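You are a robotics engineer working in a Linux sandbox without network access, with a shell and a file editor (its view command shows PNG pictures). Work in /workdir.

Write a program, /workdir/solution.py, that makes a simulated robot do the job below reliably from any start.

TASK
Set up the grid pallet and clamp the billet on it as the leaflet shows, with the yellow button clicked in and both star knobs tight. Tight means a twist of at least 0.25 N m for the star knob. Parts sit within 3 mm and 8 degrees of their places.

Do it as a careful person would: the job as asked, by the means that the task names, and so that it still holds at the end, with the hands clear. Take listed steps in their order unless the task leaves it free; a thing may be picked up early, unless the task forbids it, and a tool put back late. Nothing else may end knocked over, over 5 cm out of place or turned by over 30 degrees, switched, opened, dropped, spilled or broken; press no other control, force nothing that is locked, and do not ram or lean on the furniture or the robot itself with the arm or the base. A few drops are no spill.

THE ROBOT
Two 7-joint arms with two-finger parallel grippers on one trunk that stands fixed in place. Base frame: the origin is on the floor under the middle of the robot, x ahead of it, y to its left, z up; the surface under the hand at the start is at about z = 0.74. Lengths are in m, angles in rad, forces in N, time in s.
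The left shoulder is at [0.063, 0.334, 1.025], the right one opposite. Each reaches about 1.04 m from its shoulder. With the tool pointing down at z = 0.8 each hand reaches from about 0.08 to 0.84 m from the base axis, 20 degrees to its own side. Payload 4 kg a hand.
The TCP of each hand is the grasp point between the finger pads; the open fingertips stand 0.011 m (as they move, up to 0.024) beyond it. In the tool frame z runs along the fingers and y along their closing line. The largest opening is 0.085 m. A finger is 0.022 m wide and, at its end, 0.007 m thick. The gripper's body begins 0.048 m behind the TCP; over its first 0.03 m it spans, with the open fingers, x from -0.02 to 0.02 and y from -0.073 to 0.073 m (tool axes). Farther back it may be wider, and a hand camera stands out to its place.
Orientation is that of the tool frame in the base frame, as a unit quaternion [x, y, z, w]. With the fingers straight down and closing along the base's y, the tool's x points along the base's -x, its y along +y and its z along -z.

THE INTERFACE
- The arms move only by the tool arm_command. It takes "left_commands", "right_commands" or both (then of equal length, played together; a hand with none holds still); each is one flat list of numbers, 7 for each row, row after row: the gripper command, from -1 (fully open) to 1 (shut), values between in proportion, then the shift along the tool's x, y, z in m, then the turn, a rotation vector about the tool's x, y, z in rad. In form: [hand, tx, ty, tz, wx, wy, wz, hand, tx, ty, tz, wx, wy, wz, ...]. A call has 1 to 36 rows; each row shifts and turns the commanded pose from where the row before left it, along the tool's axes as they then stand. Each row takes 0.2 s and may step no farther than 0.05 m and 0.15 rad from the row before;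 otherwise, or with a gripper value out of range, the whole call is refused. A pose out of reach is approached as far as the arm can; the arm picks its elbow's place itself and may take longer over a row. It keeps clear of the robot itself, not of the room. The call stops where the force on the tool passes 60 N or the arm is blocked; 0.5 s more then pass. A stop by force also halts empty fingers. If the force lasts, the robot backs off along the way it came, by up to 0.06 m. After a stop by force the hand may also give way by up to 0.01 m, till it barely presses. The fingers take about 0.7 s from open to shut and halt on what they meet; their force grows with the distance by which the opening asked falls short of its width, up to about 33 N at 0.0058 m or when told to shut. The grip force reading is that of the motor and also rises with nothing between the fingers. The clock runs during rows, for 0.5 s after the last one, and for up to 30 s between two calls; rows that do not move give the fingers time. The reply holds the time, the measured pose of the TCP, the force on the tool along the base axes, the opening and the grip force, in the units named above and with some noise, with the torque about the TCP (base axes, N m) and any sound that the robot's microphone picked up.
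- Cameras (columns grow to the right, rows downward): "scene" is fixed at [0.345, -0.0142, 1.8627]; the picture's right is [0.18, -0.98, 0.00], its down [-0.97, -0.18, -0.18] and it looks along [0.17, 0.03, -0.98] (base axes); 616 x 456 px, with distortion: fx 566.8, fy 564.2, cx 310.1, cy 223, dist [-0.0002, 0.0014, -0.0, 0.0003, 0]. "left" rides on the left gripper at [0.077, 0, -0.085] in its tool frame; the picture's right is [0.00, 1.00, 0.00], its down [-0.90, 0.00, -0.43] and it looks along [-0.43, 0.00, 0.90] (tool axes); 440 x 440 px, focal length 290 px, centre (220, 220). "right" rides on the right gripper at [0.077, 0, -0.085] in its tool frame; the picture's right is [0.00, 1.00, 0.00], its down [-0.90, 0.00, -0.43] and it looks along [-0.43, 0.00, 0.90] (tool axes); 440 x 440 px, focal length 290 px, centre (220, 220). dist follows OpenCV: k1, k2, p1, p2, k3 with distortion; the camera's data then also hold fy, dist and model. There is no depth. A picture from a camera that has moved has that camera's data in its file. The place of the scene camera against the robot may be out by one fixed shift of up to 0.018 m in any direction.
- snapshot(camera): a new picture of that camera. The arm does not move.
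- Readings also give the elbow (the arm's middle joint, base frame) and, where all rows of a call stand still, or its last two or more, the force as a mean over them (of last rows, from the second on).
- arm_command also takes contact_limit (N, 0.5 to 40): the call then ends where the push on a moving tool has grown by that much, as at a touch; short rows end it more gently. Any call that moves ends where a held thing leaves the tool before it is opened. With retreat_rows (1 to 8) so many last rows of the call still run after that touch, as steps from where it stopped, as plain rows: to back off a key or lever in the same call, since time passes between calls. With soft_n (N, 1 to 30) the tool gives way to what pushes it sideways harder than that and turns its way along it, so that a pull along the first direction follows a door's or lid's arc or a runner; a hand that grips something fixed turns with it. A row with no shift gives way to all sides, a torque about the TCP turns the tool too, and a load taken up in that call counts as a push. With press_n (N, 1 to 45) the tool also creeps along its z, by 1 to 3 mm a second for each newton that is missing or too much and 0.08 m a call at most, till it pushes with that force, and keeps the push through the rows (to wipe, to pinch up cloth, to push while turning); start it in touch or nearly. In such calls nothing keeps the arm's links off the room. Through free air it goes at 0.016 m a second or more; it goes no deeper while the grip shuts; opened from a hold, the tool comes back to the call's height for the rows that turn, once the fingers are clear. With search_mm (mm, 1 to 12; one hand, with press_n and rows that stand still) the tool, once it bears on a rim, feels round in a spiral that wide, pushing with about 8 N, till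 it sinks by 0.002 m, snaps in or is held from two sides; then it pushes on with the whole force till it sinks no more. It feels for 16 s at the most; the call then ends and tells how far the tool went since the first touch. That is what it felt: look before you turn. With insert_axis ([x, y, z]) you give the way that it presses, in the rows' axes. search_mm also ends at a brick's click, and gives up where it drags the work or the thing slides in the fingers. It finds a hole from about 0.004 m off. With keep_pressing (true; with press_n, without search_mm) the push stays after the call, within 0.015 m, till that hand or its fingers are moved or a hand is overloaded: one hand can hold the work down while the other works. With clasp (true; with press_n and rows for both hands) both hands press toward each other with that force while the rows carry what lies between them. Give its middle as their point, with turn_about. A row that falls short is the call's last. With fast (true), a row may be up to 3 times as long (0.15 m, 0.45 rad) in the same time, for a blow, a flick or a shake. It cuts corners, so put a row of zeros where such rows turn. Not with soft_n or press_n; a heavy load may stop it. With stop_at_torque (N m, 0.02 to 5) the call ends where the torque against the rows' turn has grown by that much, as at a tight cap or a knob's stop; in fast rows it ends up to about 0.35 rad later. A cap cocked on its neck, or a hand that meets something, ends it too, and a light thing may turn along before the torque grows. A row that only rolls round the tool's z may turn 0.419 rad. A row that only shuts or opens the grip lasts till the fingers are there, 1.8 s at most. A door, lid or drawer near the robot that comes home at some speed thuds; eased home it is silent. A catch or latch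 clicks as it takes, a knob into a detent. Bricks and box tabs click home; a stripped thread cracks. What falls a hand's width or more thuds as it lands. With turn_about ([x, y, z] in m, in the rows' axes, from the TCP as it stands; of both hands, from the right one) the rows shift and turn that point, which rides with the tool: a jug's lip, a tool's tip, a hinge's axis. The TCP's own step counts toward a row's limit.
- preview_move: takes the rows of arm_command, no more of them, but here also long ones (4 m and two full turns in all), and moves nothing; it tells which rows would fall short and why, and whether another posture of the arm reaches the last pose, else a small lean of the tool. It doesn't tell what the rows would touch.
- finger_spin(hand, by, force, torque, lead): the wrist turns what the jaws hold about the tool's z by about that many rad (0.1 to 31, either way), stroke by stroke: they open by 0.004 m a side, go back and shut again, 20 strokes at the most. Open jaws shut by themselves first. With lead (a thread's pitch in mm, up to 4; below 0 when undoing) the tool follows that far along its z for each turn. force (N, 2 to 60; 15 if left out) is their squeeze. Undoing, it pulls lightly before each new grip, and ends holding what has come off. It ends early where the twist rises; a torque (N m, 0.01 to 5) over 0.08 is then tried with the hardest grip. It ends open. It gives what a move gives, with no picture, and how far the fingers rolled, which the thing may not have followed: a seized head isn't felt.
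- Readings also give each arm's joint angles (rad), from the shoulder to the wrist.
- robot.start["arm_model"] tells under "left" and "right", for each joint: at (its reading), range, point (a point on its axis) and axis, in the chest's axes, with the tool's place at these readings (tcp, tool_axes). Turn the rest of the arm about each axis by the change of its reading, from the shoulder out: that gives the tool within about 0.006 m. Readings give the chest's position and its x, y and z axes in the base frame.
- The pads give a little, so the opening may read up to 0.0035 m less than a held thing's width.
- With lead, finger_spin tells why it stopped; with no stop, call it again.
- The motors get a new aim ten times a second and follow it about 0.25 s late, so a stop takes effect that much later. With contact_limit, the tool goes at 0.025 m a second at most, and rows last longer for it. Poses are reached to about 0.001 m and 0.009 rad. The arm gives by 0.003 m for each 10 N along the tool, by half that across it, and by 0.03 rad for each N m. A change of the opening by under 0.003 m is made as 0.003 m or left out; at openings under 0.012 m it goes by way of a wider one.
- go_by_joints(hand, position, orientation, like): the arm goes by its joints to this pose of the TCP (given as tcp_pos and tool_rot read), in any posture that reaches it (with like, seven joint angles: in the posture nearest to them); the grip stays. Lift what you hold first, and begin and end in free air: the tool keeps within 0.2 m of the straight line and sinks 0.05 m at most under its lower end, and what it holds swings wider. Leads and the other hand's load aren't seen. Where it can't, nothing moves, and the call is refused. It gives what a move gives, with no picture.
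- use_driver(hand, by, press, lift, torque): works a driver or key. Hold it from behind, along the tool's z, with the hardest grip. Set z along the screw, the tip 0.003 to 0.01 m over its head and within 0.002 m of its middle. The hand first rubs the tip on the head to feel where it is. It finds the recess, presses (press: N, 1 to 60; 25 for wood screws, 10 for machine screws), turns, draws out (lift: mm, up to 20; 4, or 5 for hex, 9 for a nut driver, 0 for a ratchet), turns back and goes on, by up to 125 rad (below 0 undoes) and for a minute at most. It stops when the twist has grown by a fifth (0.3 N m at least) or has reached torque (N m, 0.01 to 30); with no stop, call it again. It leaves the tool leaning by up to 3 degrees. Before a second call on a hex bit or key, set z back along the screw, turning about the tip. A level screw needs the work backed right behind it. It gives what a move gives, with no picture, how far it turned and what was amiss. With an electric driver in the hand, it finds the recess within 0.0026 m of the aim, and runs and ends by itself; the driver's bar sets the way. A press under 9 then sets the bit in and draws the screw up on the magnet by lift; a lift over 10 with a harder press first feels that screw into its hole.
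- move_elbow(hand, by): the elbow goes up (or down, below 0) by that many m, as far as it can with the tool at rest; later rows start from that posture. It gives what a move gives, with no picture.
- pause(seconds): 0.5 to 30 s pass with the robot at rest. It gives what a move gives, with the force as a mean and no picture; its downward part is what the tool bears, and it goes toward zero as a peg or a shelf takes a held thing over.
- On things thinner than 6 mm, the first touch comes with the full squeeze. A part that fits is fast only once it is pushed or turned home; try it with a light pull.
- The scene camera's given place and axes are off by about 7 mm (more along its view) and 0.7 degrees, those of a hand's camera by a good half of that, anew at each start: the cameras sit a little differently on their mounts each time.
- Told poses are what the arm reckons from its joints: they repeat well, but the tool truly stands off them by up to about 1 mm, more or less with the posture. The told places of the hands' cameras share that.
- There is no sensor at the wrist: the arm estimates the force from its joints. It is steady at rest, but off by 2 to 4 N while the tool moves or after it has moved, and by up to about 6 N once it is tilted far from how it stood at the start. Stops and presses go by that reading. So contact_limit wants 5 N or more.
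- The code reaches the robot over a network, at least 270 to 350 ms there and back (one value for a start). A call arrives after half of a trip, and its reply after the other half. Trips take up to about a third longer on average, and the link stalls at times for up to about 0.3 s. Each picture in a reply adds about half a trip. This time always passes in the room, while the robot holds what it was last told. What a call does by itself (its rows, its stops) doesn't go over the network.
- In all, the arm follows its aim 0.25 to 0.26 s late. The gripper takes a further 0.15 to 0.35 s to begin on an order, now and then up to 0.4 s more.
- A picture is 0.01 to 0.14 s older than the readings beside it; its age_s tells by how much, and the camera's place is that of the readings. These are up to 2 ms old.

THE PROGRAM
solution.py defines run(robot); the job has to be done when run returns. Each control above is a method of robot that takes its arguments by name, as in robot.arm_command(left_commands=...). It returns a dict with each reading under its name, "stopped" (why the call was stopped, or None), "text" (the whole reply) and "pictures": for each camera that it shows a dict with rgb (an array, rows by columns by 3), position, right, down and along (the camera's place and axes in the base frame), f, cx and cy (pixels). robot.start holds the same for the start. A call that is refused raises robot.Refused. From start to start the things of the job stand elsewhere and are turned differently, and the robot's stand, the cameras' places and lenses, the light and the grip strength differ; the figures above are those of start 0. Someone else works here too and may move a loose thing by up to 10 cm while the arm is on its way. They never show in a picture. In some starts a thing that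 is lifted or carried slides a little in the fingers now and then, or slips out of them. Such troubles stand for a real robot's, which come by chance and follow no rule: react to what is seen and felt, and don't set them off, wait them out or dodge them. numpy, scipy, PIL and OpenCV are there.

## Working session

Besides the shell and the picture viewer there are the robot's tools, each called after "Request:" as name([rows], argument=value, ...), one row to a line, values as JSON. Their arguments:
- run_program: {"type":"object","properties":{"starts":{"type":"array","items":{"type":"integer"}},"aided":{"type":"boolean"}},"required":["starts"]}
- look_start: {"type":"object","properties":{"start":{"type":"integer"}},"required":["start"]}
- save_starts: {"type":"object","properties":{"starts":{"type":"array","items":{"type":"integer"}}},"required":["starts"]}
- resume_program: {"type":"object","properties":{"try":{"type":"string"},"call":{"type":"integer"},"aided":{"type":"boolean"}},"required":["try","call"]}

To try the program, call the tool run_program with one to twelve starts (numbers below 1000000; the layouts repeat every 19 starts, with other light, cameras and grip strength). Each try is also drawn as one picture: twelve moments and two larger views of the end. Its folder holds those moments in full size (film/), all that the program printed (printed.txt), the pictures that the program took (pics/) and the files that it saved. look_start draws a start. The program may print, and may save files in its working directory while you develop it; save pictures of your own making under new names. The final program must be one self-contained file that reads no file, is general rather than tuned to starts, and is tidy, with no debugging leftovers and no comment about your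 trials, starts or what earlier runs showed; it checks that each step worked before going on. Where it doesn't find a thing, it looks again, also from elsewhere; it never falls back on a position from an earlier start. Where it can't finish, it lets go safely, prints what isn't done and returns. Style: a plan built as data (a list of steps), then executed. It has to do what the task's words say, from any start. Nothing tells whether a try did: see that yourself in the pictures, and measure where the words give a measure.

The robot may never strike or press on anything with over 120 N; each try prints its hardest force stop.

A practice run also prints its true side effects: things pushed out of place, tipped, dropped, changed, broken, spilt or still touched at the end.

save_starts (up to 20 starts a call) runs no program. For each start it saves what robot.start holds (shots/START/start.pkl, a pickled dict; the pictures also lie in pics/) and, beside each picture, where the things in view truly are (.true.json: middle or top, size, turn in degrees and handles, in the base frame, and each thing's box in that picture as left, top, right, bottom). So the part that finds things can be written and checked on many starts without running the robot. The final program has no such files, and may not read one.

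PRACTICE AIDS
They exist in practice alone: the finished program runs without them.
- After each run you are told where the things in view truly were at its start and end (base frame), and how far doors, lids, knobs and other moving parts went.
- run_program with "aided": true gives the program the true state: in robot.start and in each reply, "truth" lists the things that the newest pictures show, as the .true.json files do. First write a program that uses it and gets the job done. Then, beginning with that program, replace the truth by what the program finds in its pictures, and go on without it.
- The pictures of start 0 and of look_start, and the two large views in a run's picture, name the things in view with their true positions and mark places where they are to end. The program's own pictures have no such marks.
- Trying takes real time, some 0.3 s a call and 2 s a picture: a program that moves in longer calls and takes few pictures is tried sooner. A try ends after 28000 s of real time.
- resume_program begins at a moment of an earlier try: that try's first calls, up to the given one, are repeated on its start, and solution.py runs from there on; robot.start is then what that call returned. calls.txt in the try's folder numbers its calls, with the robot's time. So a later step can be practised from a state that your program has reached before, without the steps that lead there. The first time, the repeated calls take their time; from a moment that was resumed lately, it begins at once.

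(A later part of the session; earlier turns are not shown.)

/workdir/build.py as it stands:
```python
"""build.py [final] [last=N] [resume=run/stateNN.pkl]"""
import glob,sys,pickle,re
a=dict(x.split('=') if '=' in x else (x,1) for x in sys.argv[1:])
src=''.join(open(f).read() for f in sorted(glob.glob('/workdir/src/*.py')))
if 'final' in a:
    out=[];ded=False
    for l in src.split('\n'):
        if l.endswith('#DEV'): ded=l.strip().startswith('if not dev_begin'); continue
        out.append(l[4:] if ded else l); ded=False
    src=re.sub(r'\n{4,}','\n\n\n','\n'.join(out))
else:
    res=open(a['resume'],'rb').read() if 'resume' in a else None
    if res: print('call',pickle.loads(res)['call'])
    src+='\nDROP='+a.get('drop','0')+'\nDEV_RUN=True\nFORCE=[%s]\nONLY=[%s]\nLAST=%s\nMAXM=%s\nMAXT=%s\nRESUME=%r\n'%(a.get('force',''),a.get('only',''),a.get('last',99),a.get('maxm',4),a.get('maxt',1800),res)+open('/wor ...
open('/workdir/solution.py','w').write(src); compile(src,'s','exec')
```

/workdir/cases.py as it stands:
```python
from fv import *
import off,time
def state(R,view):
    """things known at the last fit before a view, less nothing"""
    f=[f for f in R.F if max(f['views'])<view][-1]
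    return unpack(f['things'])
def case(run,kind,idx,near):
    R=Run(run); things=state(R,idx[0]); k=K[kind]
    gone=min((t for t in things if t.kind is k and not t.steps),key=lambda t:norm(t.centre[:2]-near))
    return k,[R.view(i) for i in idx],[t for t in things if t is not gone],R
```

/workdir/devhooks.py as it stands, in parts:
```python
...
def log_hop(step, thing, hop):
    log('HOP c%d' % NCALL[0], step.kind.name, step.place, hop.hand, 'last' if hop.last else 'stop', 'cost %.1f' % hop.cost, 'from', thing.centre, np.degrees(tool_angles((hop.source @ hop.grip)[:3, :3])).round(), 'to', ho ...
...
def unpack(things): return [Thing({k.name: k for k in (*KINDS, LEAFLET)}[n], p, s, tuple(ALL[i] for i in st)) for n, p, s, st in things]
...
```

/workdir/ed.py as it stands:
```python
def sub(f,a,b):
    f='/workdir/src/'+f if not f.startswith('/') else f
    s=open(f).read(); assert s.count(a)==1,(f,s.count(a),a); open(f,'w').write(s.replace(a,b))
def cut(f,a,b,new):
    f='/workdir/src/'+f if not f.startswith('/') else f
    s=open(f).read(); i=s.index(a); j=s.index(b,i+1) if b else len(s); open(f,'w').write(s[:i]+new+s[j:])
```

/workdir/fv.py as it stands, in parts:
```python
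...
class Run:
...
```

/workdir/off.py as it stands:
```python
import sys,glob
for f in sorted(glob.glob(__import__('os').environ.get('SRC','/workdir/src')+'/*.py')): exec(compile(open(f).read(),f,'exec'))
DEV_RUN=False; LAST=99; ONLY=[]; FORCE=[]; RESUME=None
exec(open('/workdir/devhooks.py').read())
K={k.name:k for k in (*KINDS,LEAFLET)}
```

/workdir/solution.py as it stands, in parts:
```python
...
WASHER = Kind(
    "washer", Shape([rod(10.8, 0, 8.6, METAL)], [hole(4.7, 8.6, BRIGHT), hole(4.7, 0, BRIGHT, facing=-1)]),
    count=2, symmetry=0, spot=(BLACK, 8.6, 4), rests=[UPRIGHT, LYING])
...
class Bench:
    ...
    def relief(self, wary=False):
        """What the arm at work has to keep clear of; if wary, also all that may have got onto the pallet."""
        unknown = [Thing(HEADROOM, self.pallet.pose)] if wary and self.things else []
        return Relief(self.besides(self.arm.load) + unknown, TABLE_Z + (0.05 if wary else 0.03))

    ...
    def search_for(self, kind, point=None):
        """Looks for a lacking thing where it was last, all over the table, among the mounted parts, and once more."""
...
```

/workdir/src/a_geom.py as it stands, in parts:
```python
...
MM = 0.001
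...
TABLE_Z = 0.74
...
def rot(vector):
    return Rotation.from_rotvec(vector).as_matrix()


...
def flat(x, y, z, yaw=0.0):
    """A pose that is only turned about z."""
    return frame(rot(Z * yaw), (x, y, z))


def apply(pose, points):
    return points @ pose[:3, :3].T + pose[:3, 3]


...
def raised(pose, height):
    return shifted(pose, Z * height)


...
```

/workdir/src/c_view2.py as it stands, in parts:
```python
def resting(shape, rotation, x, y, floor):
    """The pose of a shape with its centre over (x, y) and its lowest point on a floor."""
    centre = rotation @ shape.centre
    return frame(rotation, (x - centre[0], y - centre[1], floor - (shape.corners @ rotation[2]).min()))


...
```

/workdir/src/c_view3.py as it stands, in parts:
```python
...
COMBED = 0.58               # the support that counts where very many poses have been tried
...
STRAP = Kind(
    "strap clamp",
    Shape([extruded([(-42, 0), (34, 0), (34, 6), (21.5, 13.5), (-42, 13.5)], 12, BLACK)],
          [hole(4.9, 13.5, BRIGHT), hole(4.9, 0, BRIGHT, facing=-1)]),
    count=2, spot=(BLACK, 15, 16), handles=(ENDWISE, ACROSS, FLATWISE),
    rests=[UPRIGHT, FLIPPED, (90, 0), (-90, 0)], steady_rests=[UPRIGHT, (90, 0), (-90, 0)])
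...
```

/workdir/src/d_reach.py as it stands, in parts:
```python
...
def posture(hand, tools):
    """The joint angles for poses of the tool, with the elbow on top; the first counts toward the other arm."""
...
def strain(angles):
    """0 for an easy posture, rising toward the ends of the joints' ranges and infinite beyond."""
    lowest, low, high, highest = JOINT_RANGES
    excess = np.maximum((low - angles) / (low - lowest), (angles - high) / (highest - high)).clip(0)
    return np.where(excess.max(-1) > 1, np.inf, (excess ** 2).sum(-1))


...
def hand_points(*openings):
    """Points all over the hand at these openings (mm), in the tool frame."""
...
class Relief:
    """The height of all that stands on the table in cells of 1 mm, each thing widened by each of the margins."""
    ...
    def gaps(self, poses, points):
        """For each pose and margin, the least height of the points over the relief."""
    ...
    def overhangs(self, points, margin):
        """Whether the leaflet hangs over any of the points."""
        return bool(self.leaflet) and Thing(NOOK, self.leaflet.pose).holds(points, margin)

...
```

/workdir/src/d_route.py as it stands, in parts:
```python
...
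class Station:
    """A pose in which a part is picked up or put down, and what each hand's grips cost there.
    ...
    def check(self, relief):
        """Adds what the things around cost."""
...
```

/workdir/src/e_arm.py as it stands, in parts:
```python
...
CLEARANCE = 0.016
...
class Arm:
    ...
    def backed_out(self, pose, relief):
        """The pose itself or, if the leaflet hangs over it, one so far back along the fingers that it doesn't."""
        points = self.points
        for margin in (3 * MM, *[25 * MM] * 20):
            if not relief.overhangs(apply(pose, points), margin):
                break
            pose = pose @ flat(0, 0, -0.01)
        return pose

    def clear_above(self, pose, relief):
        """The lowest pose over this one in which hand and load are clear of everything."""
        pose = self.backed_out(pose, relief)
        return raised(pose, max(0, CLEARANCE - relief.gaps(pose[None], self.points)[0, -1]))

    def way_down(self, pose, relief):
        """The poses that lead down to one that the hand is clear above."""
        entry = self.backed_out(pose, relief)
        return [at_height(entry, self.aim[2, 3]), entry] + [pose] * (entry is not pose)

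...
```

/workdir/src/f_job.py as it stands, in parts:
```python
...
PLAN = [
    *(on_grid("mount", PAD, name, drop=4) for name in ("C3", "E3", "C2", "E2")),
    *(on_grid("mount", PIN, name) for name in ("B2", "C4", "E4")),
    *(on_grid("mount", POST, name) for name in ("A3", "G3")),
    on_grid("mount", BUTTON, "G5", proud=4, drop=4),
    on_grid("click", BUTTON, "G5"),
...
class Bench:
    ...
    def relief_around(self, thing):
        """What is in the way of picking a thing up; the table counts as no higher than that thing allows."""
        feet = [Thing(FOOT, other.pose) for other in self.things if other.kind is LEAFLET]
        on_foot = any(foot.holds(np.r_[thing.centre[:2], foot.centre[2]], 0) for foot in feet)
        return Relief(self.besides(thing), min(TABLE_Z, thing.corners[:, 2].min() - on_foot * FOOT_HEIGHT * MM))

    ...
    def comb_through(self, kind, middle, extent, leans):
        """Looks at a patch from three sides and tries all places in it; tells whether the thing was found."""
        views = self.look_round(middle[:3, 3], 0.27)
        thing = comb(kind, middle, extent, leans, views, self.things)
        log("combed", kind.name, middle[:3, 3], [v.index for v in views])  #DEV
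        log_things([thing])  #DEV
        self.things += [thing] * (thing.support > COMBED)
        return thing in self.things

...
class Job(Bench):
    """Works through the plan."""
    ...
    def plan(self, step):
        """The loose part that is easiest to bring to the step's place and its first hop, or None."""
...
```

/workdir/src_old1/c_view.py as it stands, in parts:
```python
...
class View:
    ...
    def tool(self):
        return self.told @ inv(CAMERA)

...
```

View /workdir/v/a.png

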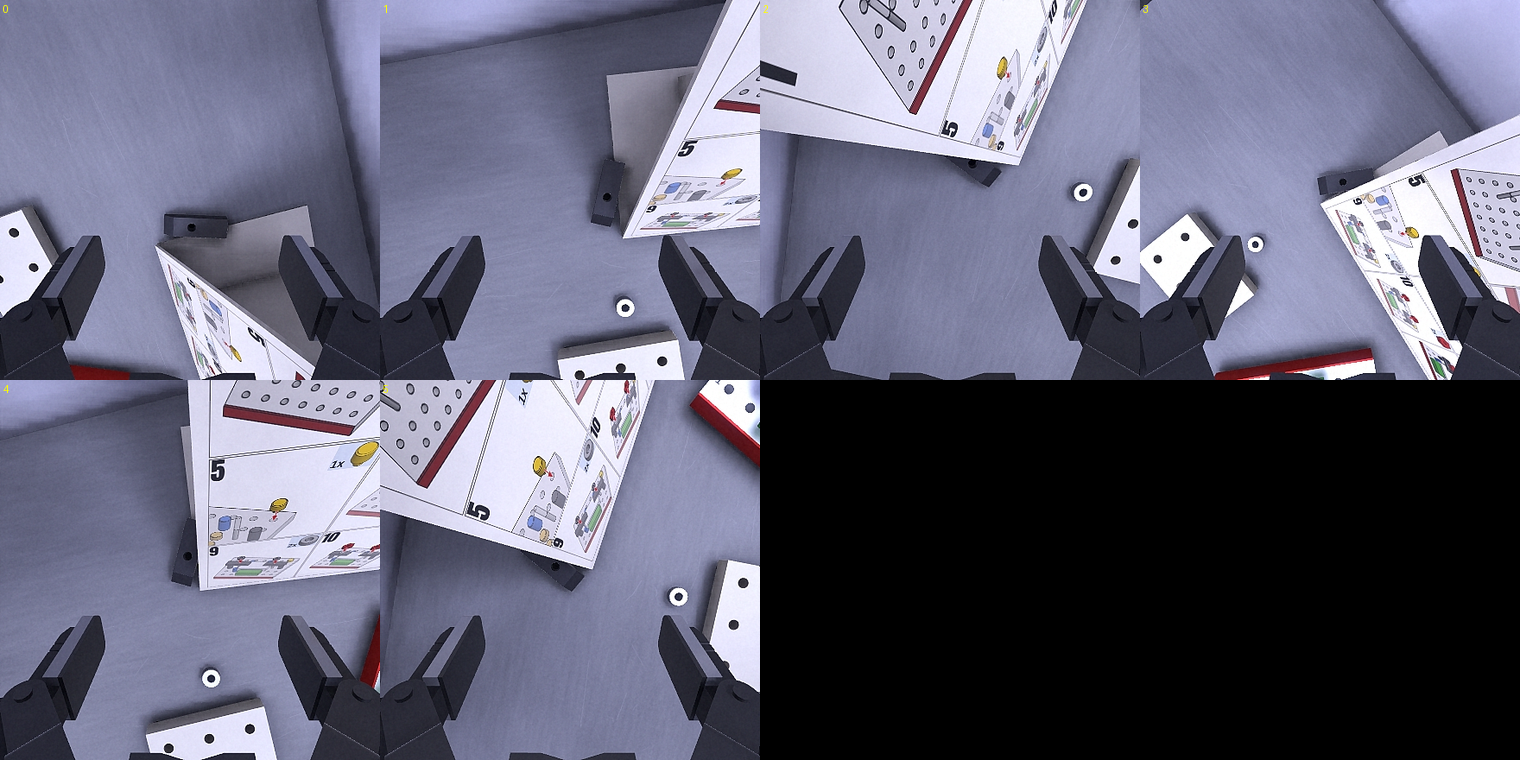

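```bash
cd /workdir; sed -n 1,166p src/d_route.py; grep -n -E "^(HOP|MISHAP|NO WAY|search|closer|   strap|.*sight strap)" runs/033_start212/log.txt | tail -52 | cut -c1-170 | head -36
```

```text
# ---------------------------------------------------------------- grips and hops

HOP_COST = 3.0


class Grips(NamedTuple):
    poses: np.ndarray       # of the tool, in the part's frame
    widths: np.ndarray
    costs: np.ndarray


def pinches(shape, body, axis, signs, angles):
    """The grips on a body of a shape that close along an axis: from all round it, with all parts of the pads."""
    closing, reach = np.eye(3)[axis], body[:, axis]
    faces = [body[abs(reach - end) < 0.1 * MM] + closing * (np.ptp(reach) / 2 + reach.min() - end)
             for end in (reach.min(), reach.max())]
    low, high = np.maximum(*(face.min(0) for face in faces)), np.minimum(*(face.max(0) for face in faces))
    ticks = [np.linspace(a, b, 1 + round(abs(b - a) / MM)) for a, b in zip(low, high)]
    contact = np.stack(np.meshgrid(*ticks), -1).reshape(-1, 3)
    width = np.ptp(reach) + 0.5 * MM
    tip = fingertip(width)
    for sign, angle in product(signs, angles):
        approach = rot(closing * angle) @ (-Z if axis < 2 else X)
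        rotation = np.array([np.cross(sign * closing, approach), sign * closing, approach]).T
        spread = np.ptp(contact @ approach)
        for aside, depth in product(np.arange(-8, 9, 4) * MM, np.arange(5.5 * MM, spread + 7 * MM, MM + spread / 10)):
            pose = frame(rotation, (low + high) / 2 + rotation @ [aside, 0, depth - spread / 2 - tip])
            x, _, z = apply(inv(pose), contact).T
            held = np.c_[x, z][(abs(x) < 9.5 * MM) & (z < tip - MM) & (z > tip - 30 * MM)]
            x, y, z = apply(inv(pose), shape.edges[:, POINT]).T
            in_the_way = ((z < -0.065) | (z < tip - 0.044) & (abs(x) < 0.022)
                          | (abs(y) > width / 2) & (abs(x) < 0.0125) & (z < tip + 1.5 * MM))
            if len(held) >= 5 and not in_the_way.any():
                middle = held.mean(0)
                lever = norm(held - middle, axis=1).mean()
                off_centre = norm(middle - apply(inv(pose), shape.solids[0].corners.mean(0))[::2])
                flaws = np.array([2.5 * MM / lever, middle[0] / (8 * MM), off_centre / (15 * MM)])
                yield pose, width, flaws ** 2 @ [0.5, 0.3, 1.0]


@cache
def grips_of(kind):
    grips = []
    for solids, axis, cost in kind.handles:
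        body = np.concatenate([kind.shape.solids[index].corners for index in solids])
        signs = (1, -1) if kind.symmetry == 1 or axis == 2 else (1,)
        angles = np.arange(1 if axis == 2 and not kind.symmetry else 36) * np.pi / 18
        grips += [(pose, width, own + cost) for pose, width, own in pinches(kind.shape, body, axis, signs, angles)]
    return Grips(*map(np.array, zip(*grips)))


def shyness(tools, shunned):
    """A cost for the poses of the tool that, but for their height, are much like ones that have failed."""
    apart = tools[:, None] - np.reshape(shunned, (-1, 4, 4))
    return 2 * ((norm(apart[..., :3, :3], axis=(2, 3)) < 0.6) & (norm(apart[..., :2, 3], axis=2) < 0.02)).sum(1)


class Station:
    """A pose in which a part is picked up or put down, and what each hand's grips cost there.

    The costs leave out the things around until it is checked. Where the fingers lack room, the part
    may be let go a drop above it.
    """

    def __init__(self, kind, pose, shunned, cost=0.0, drop=0.0, most_roll=0.16):
        self.grips, self.cost, self.checked = grips_of(kind), cost, False
        poses, drops = map(np.array, zip(*product(pose @ kind.spins, sorted({0.0, drop}))))
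        tools = poses[None] @ self.grips.poses[:, None]
        tools[..., 2, 3] += drops
        tilts, rolls = np.arccos(-tools[..., 2, 2].clip(-1, 1)), abs(tools[..., 2, 1])
        usable = (tilts < 1.15) & (rolls < most_roll)
        self.grip, variant = np.nonzero(usable)
        self.tools, self.poses, self.drops = tools[usable], poses[variant], drops[variant]
        common = (1.2 * tilts[usable] ** 2 + 10 * rolls[usable] + 0.6 * (-self.tools[:, 2, 0]).clip(0)
                  + 0.9 * (self.drops > 0) + 150 * self.drops + shyness(self.tools, shunned))
        lifted = flat(0, 0, 0.07) @ self.tools
        self.costs = common + [np.maximum(strain(posture(hand, self.tools)), strain(posture(hand, lifted)))
                               for hand in HANDS]
        self.tabulate(0.7)

    def tabulate(self, doubt):
        """The least cost of putting down and of picking up, for each hand and grip."""
        tables = np.full((2, len(HANDS), len(self.grips.widths)), np.inf)
        for table, costs in zip(tables, (self.costs, np.where(self.drops > 0, np.inf, self.costs))):
            for row, values in zip(table, costs):
                np.minimum.at(row, self.grip, values + doubt)
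        self.putting, self.picking = tables.reshape(2, -1)

    def check(self, relief):
        """Adds what the things around cost."""
        widths = self.grips.widths[self.grip]
        for width in set(widths):
            some = (widths == width) & np.isfinite(self.costs).any(0)
            self.costs[:, some] += relief.crowding(self.tools[some], width)
        self.checked = True
        self.tabulate(0)

    def best(self, hand_index, grip):
        """Of the part's like poses here, the one that suits a grip best, and the drop."""
        index = np.where(self.grip == grip, self.costs[hand_index], np.inf).argmin()
        return self.poses[index], self.drops[index]


@dataclass
class Hop:
    """One move of a part, from picking it up to putting it down."""
    hand: str
    grip: np.ndarray        # the tool's pose in the part's frame
    width: float
    source: np.ndarray      # the part's poses
    target: np.ndarray
    drop: float
    last: bool              # whether the target is the goal
    cost: float             # of all hops up to the goal


def first_hop(source, goal, stops, relief, most=4):
    """The first hop of the cheapest way from source to goal, or None."""
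    stations, grips = [source, goal, *stops], source.grips
    while True:
        putting = np.array([station.putting + station.cost for station in stations])
        picking = np.array([station.picking for station in stations]) + np.tile(grips.costs, len(HANDS)) + HOP_COST
        to_go, ways = np.where(np.arange(len(stations)) == 1, 0, np.inf), {1: []}
        for _ in range(most):
            onward = putting + to_go[:, None]
            totals = picking + onward.min(0)
            choices = totals.argmin(1)
            targets = onward.argmin(0)[choices]
            ways |= {index: [(choices[index], targets[index])] + ways[targets[index]]
                     for index in np.flatnonzero(totals.min(1) < to_go)}
            to_go = np.minimum(to_go, totals.min(1))
        if 0 not in ways:
            return None
        unchecked = [station for station in (source, *(stations[index] for _, index in ways[0])) if not station.checked]
        if not unchecked:
            break
        unchecked[0].check(relief)
    (hand_index, grip), target = divmod(ways[0][0][0], len(grips.widths)), stations[ways[0][0][1]]
    return Hop(HANDS[hand_index], grips.poses[grip], grips.widths[grip], source.best(hand_index, grip)[0],
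               *target.best(hand_index, grip), target is goal, to_go[0])


def free_places(kind, pallet, relief):
    """Well-spread places on the table with room for a part and the fingers."""
    room = cv2.distanceTransform((relief.heights[0] <= TABLE_Z + MM).astype(np.uint8), cv2.DIST_L2, 3) * MM
    places = MAP[::8, ::8].reshape(-1, 3)
    offsets = places - pallet.centre
    places = places[(offsets[:, 0] > -0.2) & (offsets[:, 0] < 0.15) & (abs(offsets[:, 1]) < 0.4) & (places[:, 0] > 0.3)]
    room = room[tuple(relief.cells(places).T)] - kind.shape.radius
    chosen = []
    for index in np.argsort(-room.clip(None, 0.07) + 0.03 * norm(places - pallet.centre, axis=1)):
        if room[index] > 0.015 and all(norm(places[index] - place) > 0.13 for place in chosen):
            chosen.append(places[index])
    return chosen[:10]


def stops_for(kind, pallet, relief, shunned):
    """The stations where a part may be put down on its way, to be gripped anew."""
    stops = []
    for place in free_places(kind, pallet, relief):
        for pose in kind.rest_poses(*place[:2], TABLE_Z, kind.steady_rests, 12):
            drop = 8 * MM if kind.symmetry == 0 and pose[2, 2] < 0.5 else 0.0
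            stops.append(Station(kind, pose, shunned, 1 - pose[2, 2] + norm(place - pallet.centre), drop))
    return stops
875: fit#137 sight strap clamp s0.70 d [ 0.5 -1.   1. ] r [ 0.5 -0.3 -0.4]
897:HOP c612 strap clamp F3 left last cost 5.7 from [0.753 0.214 0.746] [ 85. -10.   0.] to [ 0.446 -0.035  0.799] [-119.  -10.   -0.] w77
902: fit#144 sight strap clamp s0.78 d [ 0.4 -1.1  0.6] r [ 0.1 -0.   0. ]
910:MISHAP the strap clamp slipped out of the fingers
919:search strap clamp lacking 0 [161, 162, 163]
920:   strap clamp [0.743 0.172 0.75 ] tilt 0 yaw 159 s0.63
921:NO WAY 4s
931: fit#145 sight strap clamp s0.58 d [-0.1  0.1  0.4] r [-0.6 -0.2  0.1]
932:NO WAY 4s
947:search strap clamp lacking 0 [167, 168, 169]
948:   strap clamp [0.734 0.166 0.749] tilt 0 yaw 152 s0.59
949:NO WAY 5s
958: fit#146 sight strap clamp s0.53 d [-0.   0.   0.2] r [-0.8  0.4 -0.9]
959:NO WAY 4s
981:search strap clamp lacking 0 [173, 174, 175]
982:   strap clamp [0.756 0.164 0.747] tilt 0 yaw 152 s0.65
983:NO WAY 3s
992: fit#147 sight strap clamp s0.57 d [-0.2 -0.2  3.6] r [-0.7  0.2 -0.6]
993:NO WAY 3s
1010:search strap clamp lacking 0 [179, 180, 181]
1011:   strap clamp [0.748 0.158 0.75 ] tilt 0 yaw 141 s0.63
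1012:NO WAY 4s
1022: fit#148 sight strap clamp s0.47 d [0.4 0.3 1.1] r [0.1 0.5 0.4]
1023:NO WAY 4s
1031:search strap clamp lacking 0 [185, 186, 187]
1032:   strap clamp [0.549 0.008 0.798] tilt 180 yaw 149 s0.60
1033:HOP c718 strap clamp F3 left stop cost 15.3 from [0.549 0.008 0.798] [-121.   50.   -0.] to [0.333 0.188 0.752] [-120.  -40.    0.] w77
1039: fit#149 sight strap clamp s0.33 d [-11.6 -13.7   6.1] r [ -62.3 -109.3 -127. ]
1040:MISHAP the strap clamp isn't where it was
1058:closer strap clamp [0.572 0.236 0.755] lacking 0 [193, 194, 195]
1059:search strap clamp lacking 0 [190, 191, 192]
1060:   strap clamp [0.747 0.168 0.747] tilt 180 yaw 172 s0.49
1061:HOP c740 strap clamp F3 left stop cost 16.3 from [0.747 0.168 0.747] [ 82. -30.  -0.] to [0.648 0.343 0.752] [-90.  60.   0.] w77
1069:MISHAP the left hand didn't get there: it fell short
1071:HOP c747 strap clamp F3 left stop cost 18.3 from [0.747 0.168 0.747] [ 82. -30.  -0.] to [0.648 0.343 0.752] [-90.  60.   0.] w77
1077:MISHAP the left hand didn't get there: it fell short
```

```bash
cd /workdir; export OMP_NUM_THREADS=1 OPENBLAS_NUM_THREADS=1; cat > /tmp/p5.py <<'E'
from ed import *
sub('f_job.py','''        self.things += [thing] * (thing.support > COMBED)
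        return thing in self.things''','''        if thing.support > COMBED:
            self.things.append(thing)
        return thing.support > COMBED''')
E
python3 /tmp/p5.py; cat pl.py; sed -n 46,60p src/e_arm.py; grep -n "CLEARANCE =" src/*
```

```text
from off import *
def sim(things,only=None,verb=False):
    job=Job.__new__(Job); job.things=things; job.shunned=[]; job.lost=[]
    out=[]
    for step in job.pending:
        if step.action!='mount': continue
        if only and step.kind not in only:
            t=[t for t in things if t.kind is step.kind and not t.steps]
            if t: t[0].pose=things[0].pose@step.seat; t[0].steps=(step,)
            continue
        o=step.kind.name.split()[-1]+step.place[:2]+':'; T=time.time()
        for i in range(6):
            r=job.plan(step)
            if not r: o+='FAIL'; break
            thing,hop=r
            if verb: log_hop(step,thing,hop)
            if i==0: o+='%.0f'%hop.cost
            o+=hop.hand[0]+'%.0f/%.0f'%tuple(np.degrees(tool_angles((p@hop.grip)[:3,:3])[1]) for p in (hop.source,hop.target))
            o+='d' if hop.drop else ''
            thing.pose=hop.target
            if step.kind is JAW and not hop.last and hop.target[2,2]>.95:
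                thing.pose=resting(JAW.shape,hop.target[:3,:3]@rot(X*np.radians(-34)),*thing.centre[:2],TABLE_Z)
            if hop.last: thing.steps=(step,); break
        if i or 'FAIL' in o or hop.cost>4.6 and step.kind is not WASHER: out.append(o+'(%.0fs)'%(time.time()-T))
        if 'FAIL' in o: break
    return out
if __name__=='__main__':
    for s in [a for a in sys.argv[1:] if a!='v']:
        print(s,*sim(unpack(pickle.load(open(s,'rb'))['things']),verb='v' in sys.argv))
class Arm:
    """One arm, with its camera and what it holds."""

    def __init__(self, robot, hand):
        self.robot, self.hand, self.reply = robot, hand, robot.start
        self.aim = self.pose                    # the commanded pose; friction keeps the tool a little off it
        self.opening = FULL_OPENING
        # Where the camera is said to be in the tool frame, and how far it is found to be off.
        self.lens = apply(inv(self.pose), np.array(robot.start["pictures"][hand]["position"]))
        self.mount = np.zeros(6)
        self.snapped = False                    # whether a snap was heard while it moved
        self.load, self.held = None, None       # the thing in the fingers, and its pose in the tool frame

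    def reading(self, name):
        return np.array(self.reply[f"{self.hand}_{name}"])
src/e_arm.py:6:CLEARANCE = 0.016
```

```bash
cd /workdir; export OMP_NUM_THREADS=1 OPENBLAS_NUM_THREADS=1; cat > t10.py <<'E'
from cases import *
R=Run('033_start212')
def trial(n):
    f=R.F[n]; things=unpack(f['things'])
    s=min((t for t in things if t.kind is STRAP),key=lambda t:norm(t.centre-[.747,.168,.747]))
    s.pose=f['pose']
    job=Job.__new__(Job); job.things=things; job.shunned=[]; job.lost=[]
    step=[p for p in PLAN if p.kind is STRAP and p.place=='F3'][0]
    r=job.plan(step); print(n,s.centre,[t.centre for t in things if t.kind is STRAP], bool(r))
    rel=job.relief_around(s); st=Station(STRAP,s.pose,[],np.inf,0,0.7); n0=np.isfinite(st.costs).any(0).sum(); st.check(rel); print(' grips',n0,np.isfinite(st.costs).any(0).sum(), 'leaflet frame',apply(inv(things[1].pose),s.corners).min(0),apply(inv(things[1].pose),s.corners).max(0))
    return job,s,step
for n in (145,146,147,148): job,s,step=trial(n)
s.pose=resting(STRAP.shape,rot(Z*np.radians(172))@rot(Y*np.pi),.747,.168,.74)
r=job.plan(step)
if r:
    thing,hop=r; log_hop(step,*r); tool=hop.source@hop.grip; rel=Relief(job.things,TABLE_Z+.03)
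    pts=hand_points(85,85)[::3]
    for b in range(0,12,2):
        p=tool@flat(0,0,-b*.01); lift=max(0,CLEARANCE-rel.gaps(p[None],pts)[0,-1])
        print(b,[rel.overhangs(apply(p,pts),m*MM) for m in (3,10,18,25)],lift,strain(posture('left',raised(p,lift))))
E
python3 t10.py
```

```text
NO WAY 5s
145 [0.743 0.172 0.751] [array([ 0.555, -0.095,  0.806]), array([0.743, 0.172, 0.751])] False
 grips 668 0 leaflet frame [0.016 0.202 0.004] [0.096 0.248 0.018]
NO WAY 4s
146 [0.734 0.166 0.75 ] [array([ 0.555, -0.095,  0.806]), array([0.734, 0.166, 0.75 ])] False
 grips 764 0 leaflet frame [0.008 0.192 0.003] [0.087 0.246 0.017]
NO WAY 4s
147 [0.756 0.164 0.75 ] [array([ 0.555, -0.095,  0.806]), array([0.756, 0.164, 0.75 ])] False
 grips 699 0 leaflet frame [0.03  0.191 0.004] [0.109 0.244 0.018]
NO WAY 4s
148 [0.748 0.158 0.751] [array([ 0.555, -0.095,  0.806]), array([0.748, 0.158, 0.751])] False
 grips 798 0 leaflet frame [0.024 0.18  0.004] [0.1   0.243 0.018]
HOP c0 strap clamp F3 left stop cost 16.6 from [0.747 0.168 0.747] [ 82. -30.   0.] to [0.64  0.343 0.752] [-90.  60.   0.] w77
0 [False, True, True, True] 0.2469318780899048 inf
2 [False, False, False, True] 0.21405735349655153 inf
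4 [False, False, False, False] 0.004888800144195557 0.3561156761219757
6 [False, False, False, False] 0 0.44601066649196086
8 [False, False, False, False] 0 0.5925094013906032
10 [False, False, False, False] 0 0.8194071008436445
```

```bash
cd /workdir; grep -E "n(2[6-9]|3[0-9]) \{'contact_limit': 12\}" runs/02[6-9]*/log.txt runs/030*/log.txt | cut -c1-150 | awk '{print $1,$2,$4,$5,$17,$18}' | head -40; for d in runs/02[89]* runs/030*; do awk -v d=$d '/^HOP/{h=$0} /n(2[6-9]|3[0-9]) \{.contact_limit.: 12\}/{print d, h}' $d/log.txt; done | cut -c1-150 | uniq | head -30
```

```text
(no output)
```

```bash
cd /workdir; export OMP_NUM_THREADS=1 OPENBLAS_NUM_THREADS=1; cat > /tmp/p6.py <<'E'
from ed import *
sub('e_arm.py','''        """The pose itself or, if the leaflet hangs over it, one so far back along the fingers that it doesn't."""
        points = self.points
        for margin in (3 * MM, *[25 * MM] * 20):
''','''        """The pose itself or, if the leaflet bars its way up, one so far back along the fingers that it doesn't."""
        points = self.points
        here, further_back = relief.gaps(np.array([pose, pose @ flat(0, 0, -0.06)]), points)[:, -1]
        for margin in (25 * MM if further_back - here > 0.15 else 3 * MM, *[25 * MM] * 20):
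''')
E
python3 /tmp/p6.py; cat >> t10.py <<'E'
class A(Arm):
    points=pts
a=A.__new__(A); a.aim=raised(tool,.2)
print((inv(tool)@a.backed_out(tool,rel))[:3,3], a.clear_above(tool,rel)[:3,3], len(a.way_down(tool,rel)))
# exercise search_for end to end on stored views
k,V,T,R=case('032_start209','washer',[136,137,138],(.523,.029))
job=Job.__new__(Job); job.things=T; job.shunned=[]; job.lost=[]
job.look_round=lambda *a,**k: V; job.survey=lambda *a,**k: V
print(job.search_for(WASHER,np.array([.523,.029,.8])), job.things[-1].centre, job.search_for(WASHER))
job.look_round=lambda *a,**k: []; job.things.pop()
print(job.search_for(WASHER,np.array([.523,.029,.8])))
E
sed -i 's/^for n in (145,146,147,148)/for n in (148,)/' t10.py; python3 t10.py | tail -32;  python3 build.py final && python3 lint.py; awk 'length>120' solution.py; grep -c -i -E "dev|debug|log" solution.py
```

```text
0 [False, True, True, True] 0.2469318780899048 inf
2 [False, False, False, True] 0.21405735349655153 inf
4 [False, False, False, False] 0.004888800144195557 0.3561156761219757
6 [False, False, False, False] 0 0.44601066649196086
8 [False, False, False, False] 0 0.5925094013906032
10 [False, False, False, False] 0 0.8194071008436445
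[-0.   -0.   -0.04] [0.752 0.203 0.801] 3
closer washer [ 0.32  -0.052  0.749] lacking 1 [136, 137, 138]
closer washer [0.322 0.002 0.749] lacking 1 [136, 137, 138]
closer washer [0.65  0.166 0.749] lacking 1 [136, 137, 138]
search washer lacking 1 [136, 137, 138]
closer washer [ 0.32  -0.052  0.749] lacking 1 [136, 137, 138]
closer washer [0.322 0.002 0.749] lacking 1 [136, 137, 138]
closer washer [0.65  0.166 0.749] lacking 1 [136, 137, 138]
search washer lacking 1 [136, 137, 138]
combed washer [0.572 0.008 0.765] [136, 137, 138]
   washer [0.524 0.03  0.796] tilt 2 yaw 3 s0.89
True [0.524 0.03  0.796] 0
search washer lacking 1 []
closer washer [ 0.32  -0.052  0.749] lacking 1 []
closer washer [0.322 0.002 0.749] lacking 1 []
closer washer [0.65  0.166 0.749] lacking 1 []
search washer lacking 1 [136, 137, 138]
combed washer [0.572 0.008 0.765] []
   washer [0.572 0.008 0.769] tilt 0 yaw -105 s0.00
combed washer [0.523 0.029 0.76 ] []
   washer [0.523 0.029 0.764] tilt 0 yaw 0 s0.00
closer washer [ 0.32  -0.052  0.749] lacking 1 []
closer washer [0.322 0.002 0.749] lacking 1 []
closer washer [0.65  0.166 0.749] lacking 1 []
search washer lacking 1 [136, 137, 138]
False
unused top {'run'}
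unused member Paint sides
unused member Job click
unused member Job tighten
unused member Job inspect
stored only set()
1
```

```bash
cd /workdir; grep -n -i -E "dev|debug|log" solution.py; cp solution.py final_v1.py; sed -n '/def work(self)/,$p' solution.py; python3 -c "
for s in (20001,20021,20041,20061,20081,20101,20121,20141,20161,20181,20201,20221): print(s,s%19,end='; ')"
```

```text
706:            value = paint.sign * np.log(grey).clip(-0.8, 0 if see_through else 0.6)
    def work(self):
        """Does the steps in their order, each as often as it takes, within reason."""
        attempts = Counter()
        self.take_stock()
        while self.pending and attempts[self.pending[0]] < ATTEMPTS:
            step = self.pending[0]
            attempts[step] += 1
            try:
                self.find_lost()
                getattr(self, step.action)(step)
            except Mishap as mishap:
                self.note(step, mishap)
        self.check_seats()

    def withdraw(self):
        """Parks the arm at work with its fingers open; the other one is parked already."""
        with suppress(Mishap):
            self.arm.rise(self.relief(wary=True), 20)
            self.arm.opening = FULL_OPENING
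            self.park()


def run(robot):
    job = Job(robot)
    try:
        job.work()
    except (Mishap, DeadEnd) as trouble:
        print(trouble)
    job.withdraw()
    for step in job.pending:
        print("not done:", step)
20001 13; 20021 14; 20041 15; 20061 16; 20081 17; 20101 18; 20121 0; 20141 1; 20161 2; 20181 3; 20201 4; 20221 5; 
```

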